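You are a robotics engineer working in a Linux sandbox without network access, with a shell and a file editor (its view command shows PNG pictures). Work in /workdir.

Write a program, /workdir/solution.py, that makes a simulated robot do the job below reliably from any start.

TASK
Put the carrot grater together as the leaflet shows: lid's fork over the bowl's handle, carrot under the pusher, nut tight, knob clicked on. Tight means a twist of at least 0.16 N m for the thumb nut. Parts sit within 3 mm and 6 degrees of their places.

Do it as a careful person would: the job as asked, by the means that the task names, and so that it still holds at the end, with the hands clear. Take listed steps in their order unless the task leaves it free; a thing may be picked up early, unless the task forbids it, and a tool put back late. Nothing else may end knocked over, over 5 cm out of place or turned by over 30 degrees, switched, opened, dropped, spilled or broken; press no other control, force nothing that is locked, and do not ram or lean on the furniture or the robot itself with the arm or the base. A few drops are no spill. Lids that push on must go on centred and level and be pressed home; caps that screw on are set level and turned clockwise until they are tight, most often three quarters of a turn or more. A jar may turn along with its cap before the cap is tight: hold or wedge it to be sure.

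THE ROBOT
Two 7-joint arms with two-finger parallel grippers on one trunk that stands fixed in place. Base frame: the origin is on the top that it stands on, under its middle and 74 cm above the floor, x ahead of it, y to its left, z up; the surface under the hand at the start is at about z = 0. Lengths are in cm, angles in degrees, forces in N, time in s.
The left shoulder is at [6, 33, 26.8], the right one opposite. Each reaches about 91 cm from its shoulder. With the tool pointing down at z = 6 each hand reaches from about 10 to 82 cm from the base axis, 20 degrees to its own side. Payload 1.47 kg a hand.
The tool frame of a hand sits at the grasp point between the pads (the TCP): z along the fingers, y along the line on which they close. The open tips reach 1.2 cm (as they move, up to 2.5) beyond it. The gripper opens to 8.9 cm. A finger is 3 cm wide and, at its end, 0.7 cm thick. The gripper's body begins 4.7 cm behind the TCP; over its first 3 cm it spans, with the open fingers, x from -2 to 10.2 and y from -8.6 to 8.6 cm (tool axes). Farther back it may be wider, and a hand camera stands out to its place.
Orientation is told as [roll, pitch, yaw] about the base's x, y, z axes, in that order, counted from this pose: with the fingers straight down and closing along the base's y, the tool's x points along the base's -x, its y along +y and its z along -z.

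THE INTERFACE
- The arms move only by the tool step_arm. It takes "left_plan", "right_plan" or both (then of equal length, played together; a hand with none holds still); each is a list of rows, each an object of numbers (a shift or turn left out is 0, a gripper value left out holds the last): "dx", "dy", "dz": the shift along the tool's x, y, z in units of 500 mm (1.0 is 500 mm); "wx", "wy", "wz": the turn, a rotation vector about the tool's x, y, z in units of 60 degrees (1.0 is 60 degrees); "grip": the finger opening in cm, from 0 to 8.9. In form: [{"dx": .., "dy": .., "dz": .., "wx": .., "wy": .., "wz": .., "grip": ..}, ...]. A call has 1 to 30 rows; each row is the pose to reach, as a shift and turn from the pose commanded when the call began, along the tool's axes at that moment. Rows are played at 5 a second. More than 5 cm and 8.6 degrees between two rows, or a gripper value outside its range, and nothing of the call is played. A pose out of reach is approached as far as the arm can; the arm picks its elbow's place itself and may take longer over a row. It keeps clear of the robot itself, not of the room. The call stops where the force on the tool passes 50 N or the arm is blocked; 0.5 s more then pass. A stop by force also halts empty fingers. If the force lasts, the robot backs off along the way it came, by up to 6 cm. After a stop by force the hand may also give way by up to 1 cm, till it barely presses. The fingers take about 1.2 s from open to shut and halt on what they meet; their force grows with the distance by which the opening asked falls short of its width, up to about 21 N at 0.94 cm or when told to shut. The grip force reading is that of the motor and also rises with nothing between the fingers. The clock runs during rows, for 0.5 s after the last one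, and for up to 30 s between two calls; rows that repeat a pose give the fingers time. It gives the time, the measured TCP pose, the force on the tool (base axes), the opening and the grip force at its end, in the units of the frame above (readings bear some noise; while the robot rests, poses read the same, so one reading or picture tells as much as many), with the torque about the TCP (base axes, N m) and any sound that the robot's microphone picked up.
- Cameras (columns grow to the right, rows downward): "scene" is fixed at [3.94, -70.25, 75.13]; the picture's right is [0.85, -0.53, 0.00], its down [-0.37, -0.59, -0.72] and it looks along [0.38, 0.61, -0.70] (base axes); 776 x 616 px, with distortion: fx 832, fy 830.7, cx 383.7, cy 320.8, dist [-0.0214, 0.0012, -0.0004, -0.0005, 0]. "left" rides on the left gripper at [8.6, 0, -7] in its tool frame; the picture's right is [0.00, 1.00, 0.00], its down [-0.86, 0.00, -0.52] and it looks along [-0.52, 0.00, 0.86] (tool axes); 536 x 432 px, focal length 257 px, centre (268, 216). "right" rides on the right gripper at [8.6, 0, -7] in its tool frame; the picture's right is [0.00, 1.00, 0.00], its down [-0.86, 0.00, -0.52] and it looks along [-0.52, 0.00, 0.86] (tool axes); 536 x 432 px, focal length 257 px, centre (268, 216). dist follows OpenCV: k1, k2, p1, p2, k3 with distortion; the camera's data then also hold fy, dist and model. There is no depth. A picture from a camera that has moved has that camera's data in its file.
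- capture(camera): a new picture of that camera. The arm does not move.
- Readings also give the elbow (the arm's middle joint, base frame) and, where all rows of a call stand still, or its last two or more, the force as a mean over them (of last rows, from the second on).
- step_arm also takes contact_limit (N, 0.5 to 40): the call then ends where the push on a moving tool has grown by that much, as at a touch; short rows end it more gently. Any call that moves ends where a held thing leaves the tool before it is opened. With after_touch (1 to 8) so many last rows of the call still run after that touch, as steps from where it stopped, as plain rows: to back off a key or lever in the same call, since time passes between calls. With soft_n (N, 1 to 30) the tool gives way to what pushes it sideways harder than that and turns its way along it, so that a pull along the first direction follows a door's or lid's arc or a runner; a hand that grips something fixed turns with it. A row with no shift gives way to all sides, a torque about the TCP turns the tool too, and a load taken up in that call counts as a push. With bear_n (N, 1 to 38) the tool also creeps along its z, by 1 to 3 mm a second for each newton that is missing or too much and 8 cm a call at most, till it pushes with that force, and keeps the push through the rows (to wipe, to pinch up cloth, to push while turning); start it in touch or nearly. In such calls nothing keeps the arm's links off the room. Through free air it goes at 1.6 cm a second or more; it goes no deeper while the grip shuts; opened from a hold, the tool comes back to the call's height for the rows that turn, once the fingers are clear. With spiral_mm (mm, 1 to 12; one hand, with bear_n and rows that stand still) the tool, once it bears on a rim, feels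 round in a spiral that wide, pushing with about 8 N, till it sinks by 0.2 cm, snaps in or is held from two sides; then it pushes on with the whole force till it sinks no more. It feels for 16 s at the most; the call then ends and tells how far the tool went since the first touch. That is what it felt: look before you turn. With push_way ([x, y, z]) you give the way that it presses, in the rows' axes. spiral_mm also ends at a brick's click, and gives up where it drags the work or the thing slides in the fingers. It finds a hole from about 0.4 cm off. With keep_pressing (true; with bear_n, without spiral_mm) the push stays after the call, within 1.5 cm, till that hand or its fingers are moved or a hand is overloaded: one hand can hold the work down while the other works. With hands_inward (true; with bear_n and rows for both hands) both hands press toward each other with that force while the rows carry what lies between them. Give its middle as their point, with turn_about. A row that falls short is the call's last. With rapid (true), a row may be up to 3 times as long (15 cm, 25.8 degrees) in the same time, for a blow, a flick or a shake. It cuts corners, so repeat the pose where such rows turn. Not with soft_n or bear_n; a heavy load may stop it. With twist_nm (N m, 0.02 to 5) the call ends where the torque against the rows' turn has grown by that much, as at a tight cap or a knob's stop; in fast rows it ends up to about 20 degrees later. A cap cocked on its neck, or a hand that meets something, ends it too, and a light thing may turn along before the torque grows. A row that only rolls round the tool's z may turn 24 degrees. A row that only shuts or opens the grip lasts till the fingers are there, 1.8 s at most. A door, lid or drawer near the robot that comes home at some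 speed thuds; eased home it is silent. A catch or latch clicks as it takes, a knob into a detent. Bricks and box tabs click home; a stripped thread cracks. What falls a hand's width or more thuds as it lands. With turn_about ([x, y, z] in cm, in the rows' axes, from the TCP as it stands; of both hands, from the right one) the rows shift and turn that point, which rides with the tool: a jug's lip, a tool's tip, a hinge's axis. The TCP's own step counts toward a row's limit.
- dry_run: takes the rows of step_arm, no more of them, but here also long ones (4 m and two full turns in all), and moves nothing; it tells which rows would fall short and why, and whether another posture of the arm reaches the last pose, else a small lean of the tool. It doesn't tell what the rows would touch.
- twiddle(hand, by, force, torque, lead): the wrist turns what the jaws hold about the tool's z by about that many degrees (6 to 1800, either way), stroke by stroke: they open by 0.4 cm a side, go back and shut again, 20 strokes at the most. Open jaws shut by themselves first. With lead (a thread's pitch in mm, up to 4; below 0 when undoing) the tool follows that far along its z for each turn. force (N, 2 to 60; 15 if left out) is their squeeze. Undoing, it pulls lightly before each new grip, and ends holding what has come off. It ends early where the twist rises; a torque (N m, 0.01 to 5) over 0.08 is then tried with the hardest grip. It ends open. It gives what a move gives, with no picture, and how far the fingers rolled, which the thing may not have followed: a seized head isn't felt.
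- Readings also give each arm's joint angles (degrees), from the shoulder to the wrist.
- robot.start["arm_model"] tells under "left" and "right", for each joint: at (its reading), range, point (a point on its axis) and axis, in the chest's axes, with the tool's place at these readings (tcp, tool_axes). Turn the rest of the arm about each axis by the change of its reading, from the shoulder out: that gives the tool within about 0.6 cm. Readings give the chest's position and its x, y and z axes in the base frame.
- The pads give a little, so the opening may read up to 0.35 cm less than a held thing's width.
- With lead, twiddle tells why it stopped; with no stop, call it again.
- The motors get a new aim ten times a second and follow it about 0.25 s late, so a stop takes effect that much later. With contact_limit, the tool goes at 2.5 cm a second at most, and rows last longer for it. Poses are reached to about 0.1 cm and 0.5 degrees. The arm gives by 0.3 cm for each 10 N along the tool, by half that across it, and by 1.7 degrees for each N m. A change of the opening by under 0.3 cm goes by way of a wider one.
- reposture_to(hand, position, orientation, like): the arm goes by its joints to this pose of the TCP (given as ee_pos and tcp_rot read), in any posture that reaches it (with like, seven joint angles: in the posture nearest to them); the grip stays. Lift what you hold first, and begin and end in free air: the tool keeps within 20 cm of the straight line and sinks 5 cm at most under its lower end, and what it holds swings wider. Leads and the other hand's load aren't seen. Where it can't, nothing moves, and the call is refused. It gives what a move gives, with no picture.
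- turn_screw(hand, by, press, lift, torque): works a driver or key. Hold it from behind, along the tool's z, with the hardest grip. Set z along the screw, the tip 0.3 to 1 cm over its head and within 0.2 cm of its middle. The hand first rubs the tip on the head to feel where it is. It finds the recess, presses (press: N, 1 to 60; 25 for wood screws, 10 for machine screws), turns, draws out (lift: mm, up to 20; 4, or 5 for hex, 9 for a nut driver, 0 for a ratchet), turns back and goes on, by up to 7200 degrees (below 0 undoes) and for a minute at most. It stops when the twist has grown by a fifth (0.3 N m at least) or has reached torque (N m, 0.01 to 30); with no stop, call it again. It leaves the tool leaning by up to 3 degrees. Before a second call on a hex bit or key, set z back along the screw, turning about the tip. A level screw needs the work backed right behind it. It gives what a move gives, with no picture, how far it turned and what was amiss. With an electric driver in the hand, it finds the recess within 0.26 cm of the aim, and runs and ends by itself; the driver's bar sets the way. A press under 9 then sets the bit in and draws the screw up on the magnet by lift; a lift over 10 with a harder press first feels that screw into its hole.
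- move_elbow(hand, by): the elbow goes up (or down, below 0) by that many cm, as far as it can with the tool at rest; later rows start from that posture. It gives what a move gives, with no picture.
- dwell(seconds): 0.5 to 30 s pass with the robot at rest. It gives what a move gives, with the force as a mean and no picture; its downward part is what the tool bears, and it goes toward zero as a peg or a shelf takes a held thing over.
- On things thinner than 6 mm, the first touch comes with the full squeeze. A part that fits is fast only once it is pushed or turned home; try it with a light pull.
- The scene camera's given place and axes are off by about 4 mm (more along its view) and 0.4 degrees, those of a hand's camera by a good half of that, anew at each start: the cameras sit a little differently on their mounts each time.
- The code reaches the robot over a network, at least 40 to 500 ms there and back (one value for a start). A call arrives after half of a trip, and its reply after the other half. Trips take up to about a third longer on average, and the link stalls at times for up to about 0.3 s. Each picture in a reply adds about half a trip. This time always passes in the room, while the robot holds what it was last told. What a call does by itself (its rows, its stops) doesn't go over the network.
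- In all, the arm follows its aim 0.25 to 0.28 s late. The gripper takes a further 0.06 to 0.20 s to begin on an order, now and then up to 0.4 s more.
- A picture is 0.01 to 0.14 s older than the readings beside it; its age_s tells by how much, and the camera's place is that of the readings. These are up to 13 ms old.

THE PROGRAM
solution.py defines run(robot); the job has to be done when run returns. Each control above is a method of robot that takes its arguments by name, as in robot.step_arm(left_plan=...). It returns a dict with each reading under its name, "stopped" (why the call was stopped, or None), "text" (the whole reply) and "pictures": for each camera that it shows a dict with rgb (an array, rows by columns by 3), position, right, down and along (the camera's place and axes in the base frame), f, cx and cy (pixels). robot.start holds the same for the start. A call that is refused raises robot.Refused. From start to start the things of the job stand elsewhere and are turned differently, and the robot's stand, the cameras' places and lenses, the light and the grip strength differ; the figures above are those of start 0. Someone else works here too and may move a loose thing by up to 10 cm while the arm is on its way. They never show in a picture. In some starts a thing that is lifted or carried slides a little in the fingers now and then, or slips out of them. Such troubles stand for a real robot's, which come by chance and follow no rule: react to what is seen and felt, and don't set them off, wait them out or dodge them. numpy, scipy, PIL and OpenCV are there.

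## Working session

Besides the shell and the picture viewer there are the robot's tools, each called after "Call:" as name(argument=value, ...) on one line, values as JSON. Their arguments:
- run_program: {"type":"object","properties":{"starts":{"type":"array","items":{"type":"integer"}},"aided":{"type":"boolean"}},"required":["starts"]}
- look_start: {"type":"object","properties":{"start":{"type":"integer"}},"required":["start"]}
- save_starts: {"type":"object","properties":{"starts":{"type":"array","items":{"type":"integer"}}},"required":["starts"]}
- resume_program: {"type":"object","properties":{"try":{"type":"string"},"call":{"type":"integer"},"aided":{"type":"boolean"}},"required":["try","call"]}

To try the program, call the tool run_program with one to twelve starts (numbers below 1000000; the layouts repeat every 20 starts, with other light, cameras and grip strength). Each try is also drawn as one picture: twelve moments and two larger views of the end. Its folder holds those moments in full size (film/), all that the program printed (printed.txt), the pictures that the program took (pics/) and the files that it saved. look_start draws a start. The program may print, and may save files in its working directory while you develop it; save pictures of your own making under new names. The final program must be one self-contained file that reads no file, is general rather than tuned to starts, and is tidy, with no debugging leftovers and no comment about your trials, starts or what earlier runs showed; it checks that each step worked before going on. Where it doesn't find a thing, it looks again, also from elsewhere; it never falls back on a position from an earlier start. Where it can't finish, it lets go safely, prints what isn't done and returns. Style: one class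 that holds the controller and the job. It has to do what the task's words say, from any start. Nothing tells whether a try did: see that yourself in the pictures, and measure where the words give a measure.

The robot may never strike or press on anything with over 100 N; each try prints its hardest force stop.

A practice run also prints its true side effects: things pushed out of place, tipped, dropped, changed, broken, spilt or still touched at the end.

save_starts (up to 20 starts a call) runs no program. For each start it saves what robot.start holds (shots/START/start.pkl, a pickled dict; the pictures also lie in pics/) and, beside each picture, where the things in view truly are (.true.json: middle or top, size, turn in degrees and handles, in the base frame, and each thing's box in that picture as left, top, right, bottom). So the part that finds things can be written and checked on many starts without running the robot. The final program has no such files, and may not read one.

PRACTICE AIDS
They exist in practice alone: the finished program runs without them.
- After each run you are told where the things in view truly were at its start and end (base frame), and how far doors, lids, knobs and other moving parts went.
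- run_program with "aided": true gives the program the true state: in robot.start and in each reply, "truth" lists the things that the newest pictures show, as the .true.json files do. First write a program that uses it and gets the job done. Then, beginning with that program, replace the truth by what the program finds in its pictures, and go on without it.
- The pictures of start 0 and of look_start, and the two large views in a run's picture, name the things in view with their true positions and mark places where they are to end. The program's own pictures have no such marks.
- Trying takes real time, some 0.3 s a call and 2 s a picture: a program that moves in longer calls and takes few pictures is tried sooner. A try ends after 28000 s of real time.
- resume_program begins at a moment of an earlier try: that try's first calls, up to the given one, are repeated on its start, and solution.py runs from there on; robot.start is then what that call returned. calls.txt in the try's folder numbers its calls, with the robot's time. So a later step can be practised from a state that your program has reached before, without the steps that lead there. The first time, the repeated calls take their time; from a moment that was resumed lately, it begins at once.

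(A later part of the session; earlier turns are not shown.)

```bash
cd /workdir && sed -n 1,200p dev/all.py | cut -c1-230; cut -c1-200 runs/018_start0/calls.txt | tail -22
```

```text
import numpy as np, cv2, pickle, json
from scipy.spatial.transform import Rotation as Rot
R0 = np.diag([-1., 1., -1.])
def rpy(r): return Rot.from_euler('xyz', r, degrees=True).as_matrix() @ R0
def rv(v): return Rot.from_rotvec(v, degrees=True).as_matrix()
class B:
    def __init__(s, robot):
        s.r = robot; s.last = robot.start; s.n = 0; s.verbose = True
        s.cmd = {h: s.pose(h) for h in ('left', 'right')}
    def pose(s, h): return np.array(s.last[h + '_ee_pos']), rpy(s.last[h + '_tcp_rot'])
    def note(s, out, tag=''):
        if 'left_ee_pos' in out: s.last = out
        return out
    def rows(s, h, p, R, grip=None, step=4.5, astep=8., hold=0):
        p0, Ra = s.cmd[h]
        d = Ra.T @ (np.array(p, float) - p0); w = Rot.from_matrix(Ra.T @ R).as_rotvec(degrees=True)
        n = max(1, int(np.ceil(max(np.linalg.norm(d) / step, np.linalg.norm(w) / astep))))
        rows = []
        for i in list(range(1, n + 1)) + [n] * hold:
            f = i / n
            row = dict(zip(('dx', 'dy', 'dz', 'wx', 'wy', 'wz'), map(float, np.r_[d * f / 50, w * f / 60])))
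            if grip is not None: row['grip'] = grip
            rows.append(row)
        return rows, d, w
    def go(s, h, p, R=None, grip=None, step=4.5, astep=8., hold=0, **kw):
        p0, Ra = s.cmd[h]; p = np.array(p, float)
        R = Ra if R is None else R
        rows, d, w = s.rows(h, p, R, grip, step, astep, hold)
        if len(rows) > 30:
            s.go(h, p0 + Ra @ d * .5, Ra @ rv(w * .5), grip, step, astep, 0, **kw)
            return s.go(h, p, R, grip, step, astep, hold, **kw)
        out = s.note(s.r.step_arm(**{h + '_plan': rows}, **kw))
        q, Q = s.pose(h)
        s.cmd[h] = (p, R)
        e = Rot.from_matrix(Q @ R.T).as_rotvec(degrees=True)
        if out['stopped'] or np.linalg.norm(q - p) > 1 or np.linalg.norm(e) > 3: s.cmd[h] = (q, Q)
        extra = [l for l in out['text'].split('\n') if not l.startswith(('time', 'left', 'right', 'chest'))]
        if s.verbose: print('go', h, np.round(p, 2), 'err', np.round(q - p, 2), np.round(e, 1), 'F', out[h + '_wrist_force'], 'T', out[h + '_torque'], 'g', out[h + '_grip_width'], out['stopped'], 't', out['time'], extra or '')
        return out
    def exact(s, h, p, R=None, n=3, tol=.03):
        p = np.array(p, float); R = s.cmd[h][1] if R is None else R
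        for i in range(n):
            q, Q = s.pose(h); c, C = s.cmd[h]
            e = Rot.from_matrix(Q @ R.T).as_rotvec(degrees=True)
            print('   exact', np.round(q - p, 2), np.round(e, 2))
            if np.linalg.norm(q - p) < tol and np.linalg.norm(e) < .2: break
            v, s.verbose = s.verbose, False
            s.go(h, c + p - q, R @ Q.T @ C, hold=2)
            s.verbose = v
        q, Q = s.pose(h); print('   exact end', np.round(q - p, 2), np.round(Rot.from_matrix(Q @ R.T).as_rotvec(degrees=True), 2))
    def grip(s, h, g):
        out = s.note(s.r.step_arm(**{h + '_plan': [{'grip': g}]}))
        print('grip', h, g, out[h + '_grip_width'], out[h + '_gripper_force'], 'F', out[h + '_wrist_force'], 't', out['time'], out['stopped'])
        return out
    def shot(s, cam, name):
        out = s.r.capture(camera=cam)
        p = dict(out['pictures'][cam]); p['truth'] = out.get('truth')
        p['read'] = {k: v for k, v in s.last.items() if k not in ('pictures', 'text', 'truth', 'arm_model')}
        pickle.dump(p, open(name + '.pkl', 'wb'))
        cv2.imwrite(name + '.png', p['rgb'][:, :, ::-1])
        return out
def cam_pose(eye, at, up=None):
    """tool pose such that the hand camera is at eye looking at 'at'; picture's down along 'up' hint"""
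    a = np.array(at, float) - eye; a /= np.linalg.norm(a)
    dn = np.array(up, float); dn = dn - a * (dn @ a); dn /= np.linalg.norm(dn)
    rt = np.cross(dn, a)
    C = np.array([[0, 1, 0], [-.8556, 0, -.5176], [-.5176, 0, .8556]]).T
    R = np.c_[rt, dn, a] @ C.T
    u, _, v = np.linalg.svd(R); R = u @ v
    return np.array(eye) - R @ np.array([8.6, 0, -7]), R
def look(at, az, el, dist):
    at = np.array(at, float)
    hd = np.array([np.cos(np.radians(az)), np.sin(np.radians(az)), 0])
    eye = at - hd * dist * np.cos(np.radians(el)) + np.array([0, 0, dist * np.sin(np.radians(el))])
    return cam_pose(eye, at, hd * np.sin(np.radians(el)) + np.array([0, 0, np.cos(np.radians(el))]))
def brief(out, h):
    extra = [l for l in out['text'].split('\n') if not l.startswith(('time', 'left_', 'right_', 'chest')) and 'joints allow' not in l]
    return f"{out[h + '_ee_pos']} {out[h + '_tcp_rot']} F {out[h + '_wrist_force']} T {out[h + '_torque']} g {out[h + '_grip_width']} t {out['time']} {extra}"
class C(B):
    def tr(s, name, cam='scene'):
        out = s.r.capture(camera=cam)
        r = [t for t in out['truth'] if any(n in t['name'] for n in name.split(','))]
        print('   TRUE', [(t['name'], t['centre'], t['yaw'], t['tilt'], t['foot_top_z']) for t in r]); return r[0] if r else None
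    def call(s, h, rows, **kw):
        out = s.note(s.r.step_arm(**{h + '_plan': rows}, **kw)); s.cmd[h] = s.pose(h)
        print('call', kw, brief(out, h)); return out
    def spiral(s, h, n=6, mm=4):
        return s.call(h, [{}] * 3, bear_n=n, spiral_mm=mm, push_way=[float(v) for v in s.cmd[h][1].T @ [0, 0, -1]])
    def down(s, h, d, step=.5, lim=6, **kw):
        v, s.verbose = s.verbose, False
        out = s.go(h, s.cmd[h][0] - [0, 0, d], step=step, contact_limit=lim, **kw); s.verbose = v
        print('down', d, brief(out, h)[:200]); return out
    def up(s, h, d):
        v, s.verbose = s.verbose, False
        s.go(h, s.cmd[h][0] + [0, 0, d], step=2); s.verbose = v
    def repo(s, h, p, R, like=None):
        o = Rot.from_matrix(R @ R0).as_euler('xyz', degrees=True)
        kw = {'like': like} if like else {}
        out = s.note(s.r.reposture_to(hand=h, position=[float(v) for v in p], orientation=[float(v) for v in o], **kw)); s.cmd[h] = (np.array(p, float), R)
        print('repo', brief(out, h), out[h + '_joint angles'])
class Kin:
    def __init__(s, m, chest=(0, 0, 26.8)):
        s.at = np.array(m['at']); s.lo, s.hi = np.array(m['range']).T
        s.pt = np.array(m['point']) + chest; s.ax = np.array(m['axis']); s.ax /= np.linalg.norm(s.ax, axis=1)[:, None]
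        s.tcp = np.array(m['tcp']) + chest; s.R = np.array(m['tool_axes']).T
    def fk(s, q):
        R, t = np.eye(3), np.zeros(3); P, A = [], []
        Rs = Rot.from_rotvec(s.ax * np.radians(np.array(q) - s.at)[:, None]).as_matrix()
        for i in range(7):
            P.append(R @ s.pt[i] + t); A.append(R @ s.ax[i])
            t = t + R @ (s.pt[i] - Rs[i] @ s.pt[i]); R = R @ Rs[i]
        return R @ s.tcp + t, R @ s.R, np.array(P), np.array(A)
    def ik(s, p, R, q, n=80):
        q = np.array(q, float)
        for i in range(n):
            c, C, P, A = s.fk(q)
            e = np.r_[(p - c) / 30, Rot.from_matrix(R @ C.T).as_rotvec()]
            J = np.vstack([np.cross(A, c - P).T / 30, A.T, [0, 0, .05, 0, 0, 0, 0]])
            d = np.linalg.solve(J.T @ J + 1e-3 * np.eye(7), J.T @ np.r_[e, -.05 * np.radians(q[2])])
            q += np.degrees(d / max(1, np.abs(d).max() / .4))
        q[6] = (q[6] + 180) % 360 - 180
        return q, np.linalg.norm(e)
def tool(heading, tilt):
    """camera side toward heading (deg); tilt>0: the tool leans toward the camera side (camera low)"""
    return rv([0, 0, heading + 180]) @ rv([0, -tilt, 0]) @ R0
301 508.1 s step_arm
302 508.2 s capture
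303 513.0 s step_arm
304 513.1 s capture
305 514.3 s step_arm
306 515.5 s step_arm
307 516.7 s step_arm
308 516.8 s capture
309 518.6 s step_arm
310 518.6 s capture
311 519.9 s step_arm
312 519.9 s capture
313 521.1 s step_arm
314 521.2 s capture
315 522.4 s step_arm
316 522.5 s capture
317 523.7 s step_arm
318 523.8 s capture
319 525.0 s step_arm
320 525.1 s capture
321 526.3 s step_arm
322 526.4 s capture
```

```bash
cd /workdir && for r in 013 014 015 016 017 018; do echo "== $r"; sed -n '/^def run/,$p' runs/${r}_start0/solution.py | cut -c1-220; cut -c1-210 runs/${r}_start0/printed.txt | grep -v "^go\|exact" | tail -14; done 2>&1 | head -190
```

```text
== 013
def run(robot):
    b = C(robot); b.verbose = False
    def get(name, cam):
        out = robot.capture(camera=cam); return {t['name']: t for t in out['truth']}[name]
    def uv(y): return np.array([np.cos(np.radians(y)), np.sin(np.radians(y)), 0])
    h = 'right'
    R = rpy([0, 0, 55 - 180])
    b.go(h, [45, -5, 25], rpy([0, 0, -200]), grip=4.5); b.go(h, [30, -5, 25], R)
    t = get('crank arm', h); hub = np.array(t['centre']) - 2.75 * uv(t['yaw']); hub[2] = 0
    b.go(h, hub + [0, 0, 8], R, grip=4.5, step=2)
    b.go(h, hub + [0, 0, 3.7], R, step=1); b.exact(h, hub + [0, 0, 3.6], n=1)
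    b.grip(h, 0); b.shot(h, 'b1')
    b.go(h, hub + [0, 0, 22], R, step=1.2)
    R = rpy([0, 0, 90 - 360])
    b.go(h, [32, -5, 22], rpy([0, 0, -200]), step=1.5)
    b.go(h, [39.3, 2.9, 22], R, step=1.5); print(brief(b.last, h), b.last[h + '_joint angles'])
    t = get('crank arm', h); print(t)
    d = np.array([39.3, 2.9, 0]) - (np.array(t['centre']) - 2.75 * uv(t['yaw'])); d[2] = -1.5
    b.exact(h, b.pose(h)[0] + d, n=3, tol=.05); b.shot(h, 'b2')
    b.down(h, 5, lim=4); b.tr('crank arm,spindle', h); b.shot(h, 'b3')
    b.spiral(h, 5, 3); b.tr('crank arm,spindle', h); b.shot(h, 'b4')
    b.grip(h, 4); b.up(h, 7); b.tr('crank arm,spindle', h); b.shot(h, 'b5')
    R = rpy([0, 0, -250])
    b.go(h, [50.6, -2.7, 24], R)
    b.go(h, [50.6, -2.7, 10], R, step=2); b.shot(h, 'b6')
grip right 0 2.38 20.7 F [-0.4, -1.5, 0.3] t 234.1 None
[39.09, 3.24, 21.99] [0.2, 0.0, 89.9] F [-0.3, -1.3, -0.3] T [-0.01, 0.0, 0.01] g 2.38 t 243.1 [] [-60.4, -56.3, 80.5, 108.3, 55.2, 87.6, 99.2]
{'name': 'crank arm', 'centre': [39.1, 0.6, 20.8], 'size': [7.9, 2.4, 2.6], 'yaw': -90.0, 'tilt': 0, 'foot_top_z': [19.5, 22.1]}
down 5 [39.46, 2.84, 17.16] [0.2, 0.2, 90.0] F [0.8, 0.2, 0.6] T [0.04, 0.01, 0.06] g 2.38 t 249.2 ["stopped in row 9 (right hand): the force on the tool changed by as much as was asked; the commanded pose n
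   TRUE [('drive spindle', [39.4, 2.9, 9.5], 0.0, 1, [1.8, 17.2]), ('crank arm', [39.5, 0.1, 15.9], -90.0, 0, [14.6, 17.2])]
call {'bear_n': 5, 'spiral_mm': 3, 'push_way': [-0.0034906514152237317, -0.003490630148980776, 0.9999878153526973]} [39.44, 3.05, 17.12] [0.3, 0.4, 89.1] F [-1.1, -0.7, 4.4] T [-0.04, 0.0, -0.01] g 2.38 t 266.7
   TRUE [('drive spindle', [39.4, 2.9, 9.5], 0.0, 1, [1.8, 17.2]), ('crank arm', [39.4, 0.2, 15.9], -91.0, 0, [14.6, 17.2])]
grip right 4 3.98 0.0 F [0.2, 0.1, -0.5] t 268.5 None
   TRUE [('drive spindle', [39.3, 2.9, 9.5], 0.0, 0, [1.8, 17.2]), ('crank arm', [39.3, 0.1, 15.8], -90.0, 4, [14.2, 17.3])]
== 014
def run(robot):
    b = C(robot); b.verbose = False
    def get(name, cam):
        out = robot.capture(camera=cam); return {t['name']: t for t in out['truth']}[name]
    h = 'right'
    R = rpy([0, 0, -230])
    t = get('thumb nut', h); c = np.array(t['centre']); c[2] = 0
    b.go(h, c + [0, 0, 8], R, grip=3.6, step=2)
    b.go(h, c + [0, 0, 3.7], R, step=1, contact_limit=5); b.exact(h, c + [0, 0, 3.6], n=1)
    b.grip(h, 0); b.shot(h, 'c1')
    b.go(h, c + [0, 0, 22], R, step=1.2)
    R = rpy([0, 0, -110])
    b.repo(h, [39.3, 2.9, 22], R, [45, 0, 0, 110, 0, 70, -25])
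    t = get('thumb nut', h); print(t)
    d = np.array([39.3, 2.9, 0]) - np.array(t['centre']); d[2] = -1.5
    b.exact(h, b.pose(h)[0] + d, n=3, tol=.05); b.shot(h, 'c2')
    b.down(h, 5, lim=3, step=.25); b.tr('nut,crank arm,spindle', h); b.shot(h, 'c3')
    for k in range(4):
        out = b.note(robot.twiddle(hand=h, by=360, lead=1.0, force=10, torque=.2)); print(brief(out, h)); b.cmd[h] = b.pose(h)
        b.tr('nut,crank arm,spindle', h); b.shot(h, f'c{4 + k}')
  File "solution.py", line 113, in run
    b.repo(h, [39.3, 2.9, 22], R, [45, 0, 0, 110, 0, 70, -25])
    ~~~~~~^^^^^^^^^^^^^^^^^^^^^^^^^^^^^^^^^^^^^^^^^^^^^^^^^^^^
  File "solution.py", line 99, in repo
    out = s.note(s.r.reposture_to(hand=h, position=[float(v) for v in p], orientation=[float(v) for v in o], **kw)); s.cmd[h] = (np.array(p, float), R)
                 ~~~~~~~~~~~~~~~~^^^^^^^^^^^^^^^^^^^^^^^^^^^^^^^^^^^^^^^^^^^^^^^^^^^^^^^^^^^^^^^^^^^^^^^^^^^^^^^^^
           ~~~~~~~~~~~~^^
Refused: it found no way there; nothing moved
== 015
def run(robot):
    b = C(robot); b.verbose = False
    def get(name, cam):
        out = robot.capture(camera=cam); return {t['name']: t for t in out['truth']}[name]
    h = 'right'
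    b.go(h, [44, -5, 24], rpy([0, 0, -170]), step=1.5)
    R = rpy([0, 0, -110])
    b.go(h, [39.3, 2.9, 22], R, step=1.5); print(b.last[h + '_joint angles'])
    t = get('thumb nut', h); print(t)
    d = np.array([39.3, 2.9, 0]) - np.array(t['centre']); d[2] = -1.5
    b.exact(h, b.pose(h)[0] + d, n=3, tol=.05); b.shot(h, 'c2')
    b.down(h, 5, lim=3, step=.25); b.tr('nut,crank arm,spindle', h); b.shot(h, 'c3')
    for k in range(4):
        out = b.note(robot.twiddle(hand=h, by=360, lead=1.0, force=10, torque=.2)); print(brief(out, h)); b.cmd[h] = b.pose(h)
        b.tr('nut,crank arm,spindle', h); b.shot(h, f'c{4 + k}')
[-59.2, -21.3, 98.4, 112.4, 23.0, 66.2, -39.7]
{'name': 'thumb nut', 'centre': [39.3, 3.0, 19.9], 'size': [2.6, 2.6, 1.4], 'yaw': -83.0, 'tilt': 0, 'foot_top_z': [19.2, 20.6]}
down 5 [39.27, 2.9, 19.23] [0.1, -0.1, -110.1] F [0.9, -0.6, 1.3] T [0.02, -0.01, 0.03] g 2.44 t 293.6 ["stopped in row 6 (right hand): the force on the tool changed by as much as was asked; the commanded po
   TRUE [('drive spindle', [39.3, 2.9, 9.5], 0.0, 0, [1.8, 17.2]), ('crank arm', [39.3, 0.1, 15.8], -90.0, 4, [14.2, 17.3]), ('thumb nut', [39.3, 2.9, 17.3], -84.0, 0, [16.6, 18.0])]
[39.21, 2.99, 19.18] [-0.2, 0.1, 69.8] F [0.6, 0.9, 0.0] T [0.02, 0.02, 0.0] g 3.75 t 313.2 ['fingers rolled: 360.0', 'strokes: 3']
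   TRUE [('drive spindle', [39.3, 2.8, 9.5], 55.0, 0, [1.8, 17.2]), ('crank arm', [41.6, 1.2, 15.8], -35.0, 4, [14.2, 17.3]), ('thumb nut', [39.3, 2.8, 17.3], -86.0, 0, [16.6, 18.0])]
[39.16, 3.09, 19.16] [-0.4, 0.3, 70.0] F [-0.1, 0.4, -0.2] T [0.01, -0.02, 0.01] g 3.75 t 339.9 ['fingers rolled: 360.0', 'strokes: 3']
   TRUE [('drive spindle', [39.3, 2.8, 9.5], 124.0, 0, [1.8, 17.2]), ('crank arm', [41.6, 4.4, 15.8], 34.0, 4, [14.2, 17.3]), ('thumb nut', [39.3, 2.9, 17.3], -86.0, 0, [16.6, 18.0])]
[39.13, 3.07, 19.2] [-0.8, 0.2, 69.8] F [-0.7, 0.6, 0.0] T [0.01, -0.01, 0.0] g 3.75 t 367.4 ['fingers rolled: 360.0', 'strokes: 3']
   TRUE [('drive spindle', [39.3, 2.9, 9.5], -157.0, 0, [1.8, 17.2]), ('crank arm', [38.2, 5.5, 15.8], 113.0, 4, [14.2, 17.3]), ('thumb nut', [39.3, 2.9, 17.3], -88.0, 0, [16.6, 18.0])]
[39.02, 3.1, 19.17] [-1.3, 0.5, 69.5] F [-0.1, 0.1, 0.0] T [-0.01, 0.0, -0.02] g 3.73 t 394.1 ['fingers rolled: 360.0', 'strokes: 3']
   TRUE [('drive spindle', [39.3, 2.9, 9.5], -106.0, 0, [1.8, 17.2]), ('crank arm', [36.6, 3.6, 15.8], 164.0, 4, [14.2, 17.3]), ('thumb nut', [39.2, 2.9, 17.3], -88.0, 0, [16.6, 18.0])]
== 016
def run(robot):
    b = C(robot); b.verbose = False
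    h = 'right'
    b.grip(h, 4); b.up(h, 8)
    b.go(h, [39, -20, 30])
    R = tool(-90, 60); p = np.array([39.3, 2.9 - 5.3, 15.1]) - R[:, 2] * 2.2
    b.repo(h, p + [0, -8, 6], R, [20, -4, 0, 147, 86, 55, 43])
    b.go(h, p + [0, -4, 0], R, grip=2.4); b.shot(h, 'e0')
    b.go(h, p, R, step=1, contact_limit=4); b.shot(h, 'e1'); b.tr('nut,crank arm,spindle', h)
    h = 'left'
    b.repo(h, [39.3, 2.9, 27], tool(60, 0), [42, -2, 0, 125, 0, 56, 102])
    b.go(h, [39.3, 2.9, 19.4], grip=4, step=1); b.exact(h, [39.3, 2.9, 19.2], tol=.06); b.shot(h, 'e2')
    for k in range(10):
        b.grip(h, 0)
        p, R = b.cmd[h]
        rows = [{'wz': 20 * (i + 1) / 60, 'dz': .1 / 50 * (i + 1) / 6} for i in range(6)]
        out = b.call(h, rows, twist_nm=.2)
        b.tr('nut,crank arm,spindle', 'right')
        if k % 3 == 0: b.shot('right', f'f{k}')
        b.grip(h, 3.6)
        if out['stopped']: break
        b.go(h, [39.3, 2.9, 19.2 - .05 * k], R, astep=8)
   TRUE [('drive spindle', [39.3, 2.9, 9.5], -10.0, 0, [1.8, 17.2]), ('crank arm', [39.1, 0.2, 15.9], -94.0, 0, [14.6, 17.2]), ('thumb nut', [39.3, 2.9, 17.1], 160.0, 0, [16.4, 17.8])]
grip left 3.6 3.59 0.0 F [0.0, 0.0, 1.2] t 364.7 None
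grip left 0 2.58 20.7 F [0.2, 0.0, -0.2] t 369.7 None
call {'twist_nm': 0.2} [39.27, 2.93, 18.86] [0.0, -0.1, 119.8] F [1.8, -0.1, -0.1] T [0.12, -0.16, 0.05] g 2.58 t 371.7 []
   TRUE [('drive spindle', [39.3, 2.9, 9.5], -10.0, 0, [1.8, 17.2]), ('crank arm', [39.1, 0.2, 15.9], -94.0, 0, [14.6, 17.2]), ('thumb nut', [39.2, 3.0, 17.1], 41.0, 0, [16.4, 17.8])]
grip left 3.6 3.58 0.0 F [0.8, 0.2, 0.0] t 373.0 None
grip left 0 2.47 20.6 F [-0.2, 0.2, 0.5] t 378.1 None
call {'twist_nm': 0.2} [39.36, 2.94, 18.8] [0.3, -0.1, 120.1] F [0.0, 0.2, 3.1] T [0.04, 0.07, 0.02] g 2.47 t 379.9 []
   TRUE [('drive spindle', [39.3, 2.9, 9.5], -10.0, 0, [1.8, 17.2]), ('crank arm', [39.1, 0.2, 15.9], -95.0, 0, [14.6, 17.2]), ('thumb nut', [39.4, 2.9, 17.0], -79.0, 0, [16.3, 17.8])]
grip left 3.6 3.56 0.0 F [0.2, -0.3, -0.5] t 381.2 None
grip left 0 2.59 20.7 F [0.8, -0.4, -0.4] t 386.0 None
call {'twist_nm': 0.2} [39.23, 2.91, 18.65] [0.0, 0.3, 120.0] F [-0.1, -0.8, 2.4] T [-0.01, 0.12, 0.03] g 2.59 t 387.8 []
   TRUE [('drive spindle', [39.3, 2.9, 9.5], -10.0, 0, [1.8, 17.2]), ('crank arm', [39.1, 0.2, 15.9], -94.0, 0, [14.6, 17.2]), ('thumb nut', [39.2, 2.9, 17.0], 162.0, 0, [16.3, 17.7])]
grip left 3.6 3.58 0.0 F [0.2, -0.2, -0.4] t 389.2 None
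== 017
def run(robot):
    b = C(robot); b.verbose = False
    h = 'left'
    for k in range(3):
        out = b.note(robot.twiddle(hand=h, by=1080, lead=1.0, force=15, torque=.22)); print(brief(out, h), out[h + '_joint angles'], out['stopped']); b.cmd[h] = b.pose(h)
        b.tr('nut,crank arm,spindle,bowl', 'right')
        if out.get('fingers rolled', 0) < 1000: break
    b.shot('right', 'g0')
    b.grip(h, 0)
    for k in range(8):
        b.call(h, [{'wz': 3 / 60}, {'wz': 3 / 60}, {'wz': 3 / 60}, {'wz': 3 / 60}]); print('   R', b.last['right_wrist_force'], b.last['right_torque'])
        b.tr('nut,crank arm,spindle', 'right')
        if abs(b.last['left_torque'][2]) > .25: break
   R [-3.5, 0.0, 0.6] [0.01, 0.04, 0.02]
   TRUE [('drive spindle', [39.4, 2.8, 9.5], -13.0, 0, [1.8, 17.2]), ('crank arm', [39.1, 0.1, 15.9], -97.0, 0, [14.6, 17.2]), ('thumb nut', [39.4, 2.8, 16.7], -134.0, 0, [16.0, 17.4])]
call {} [39.5, 2.55, 18.35] [0.2, 0.5, 109.5] F [2.3, -0.9, 2.0] T [-0.02, -0.02, 0.18] g 2.39 t 472.2 []
   R [-3.3, 0.7, 0.6] [-0.02, 0.07, 0.04]
   TRUE [('drive spindle', [39.4, 2.8, 9.5], -13.0, 0, [1.8, 17.2]), ('crank arm', [39.1, 0.1, 15.9], -97.0, 0, [14.6, 17.2]), ('thumb nut', [39.4, 2.8, 16.7], -137.0, 0, [16.0, 17.4])]
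call {} [39.52, 2.55, 18.35] [0.3, 0.5, 106.5] F [1.7, 0.0, 0.1] T [0.01, 0.06, 0.19] g 2.39 t 473.7 []
   R [-3.6, 0.9, 1.3] [-0.03, 0.04, 0.0]
   TRUE [('drive spindle', [39.4, 2.8, 9.5], -13.0, 0, [1.8, 17.2]), ('crank arm', [39.1, 0.1, 15.9], -97.0, 0, [14.6, 17.2]), ('thumb nut', [39.4, 2.8, 16.7], -140.0, 0, [16.0, 17.4])]
call {} [39.55, 2.54, 18.35] [0.4, 0.4, 103.9] F [1.3, 0.7, -0.3] T [0.0, 0.03, 0.18] g 2.39 t 475.2 []
   R [-2.5, 0.6, 0.7] [0.0, 0.05, -0.03]
   TRUE [('drive spindle', [39.4, 2.8, 9.5], -13.0, 1, [1.8, 17.2]), ('crank arm', [39.1, 0.1, 15.9], -98.0, 1, [14.6, 17.2]), ('thumb nut', [39.5, 2.8, 16.7], -143.0, 1, [16.0, 17.5])]
call {} [39.51, 2.52, 18.35] [0.3, 0.4, 100.6] F [1.0, -2.1, -0.1] T [-0.12, 0.12, 0.16] g 2.39 t 476.7 []
   R [-2.4, 0.7, -0.5] [-0.01, 0.0, 0.01]
   TRUE [('drive spindle', [39.4, 2.8, 9.5], -13.0, 0, [1.8, 17.2]), ('crank arm', [39.1, 0.1, 15.9], -97.0, 0, [14.6, 17.2]), ('thumb nut', [39.5, 2.8, 16.7], -146.0, 0, [16.0, 17.5])]
== 018
def run(robot):
    b = C(robot); b.verbose = False
    h = 'left'
    for k in range(3):
        rows = [{'wz': 4 * (i + 1) / 60} for i in range(10)]
        b.call(h, rows + rows[-1:] * 3); print('   R', b.last['right_wrist_force'])
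        b.tr('nut,crank arm,spindle', 'right')
    b.grip(h, 4); b.up(h, 8); b.go(h, [35, 30, 30])
    h = 'right'
    b.go(h, b.cmd[h][0] + [0, -5, 0]); b.tr('nut,crank arm,spindle', 'right'); b.shot(h, 'h0')
    b.go(h, b.cmd[h][0] + [0, -8, 10])
    t = b.tr('knob', 'scene'); c = np.array(t['centre'])
    R = tool(0, 0)
    b.repo(h, c + [0, 0, 20], R, [5, -60, 0, 160, 0, 80, 0])
    b.go(h, c + [0, 0, 9], R, grip=4, step=2); t = b.tr('knob', h); c = np.array(t['centre']); b.shot(h, 'h1')
    b.go(h, c + [0, 0, 2], R, step=1); b.exact(h, c + [0, 0, 1.8], n=1); b.grip(h, 0); b.shot(h, 'h2')
    b.go(h, c + [0, 0, 22], R, step=1.2)
    t = b.tr('crank arm', 'scene'); u = rv([0, 0, t['yaw']])[:, 0]; pin = np.array(t['centre']) + 3.25 * u; pin[2] = 22
    b.go(h, pin, R, step=1.5); t = b.tr('knob', h); d = pin - t['centre']; d[2] = -.8
    b.exact(h, b.pose(h)[0] + d, tol=.05); b.shot(h, 'h3')
    b.down(h, 4, step=.25, lim=4); b.tr('knob,crank arm', h)
    for k in range(6):
        b.call(h, [{'dz': .1 / 50}] * 3); b.tr('knob,crank arm', h)
down 4 [39.25, -3.15, 20.47] [-0.3, -0.3, -179.6] F [0.3, -0.1, 1.1] T [-0.02, 0.01, -0.02] g 2.35 t 518.6 ["stopped in row 6 (right hand): the force on the tool changed by as much as was asked; the commande
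   TRUE [('crank arm', [39.3, 0.2, 15.9], -97.0, 0, [14.6, 17.2]), ('crank knob', [39.3, -3.1, 18.7], 60.0, 0, [17.2, 20.2])]
call {} [39.16, -3.14, 20.45] [-0.3, -0.3, -179.6] F [-0.3, 0.3, 3.0] T [-0.04, 0.03, 0.01] g 2.35 t 519.9 []
```

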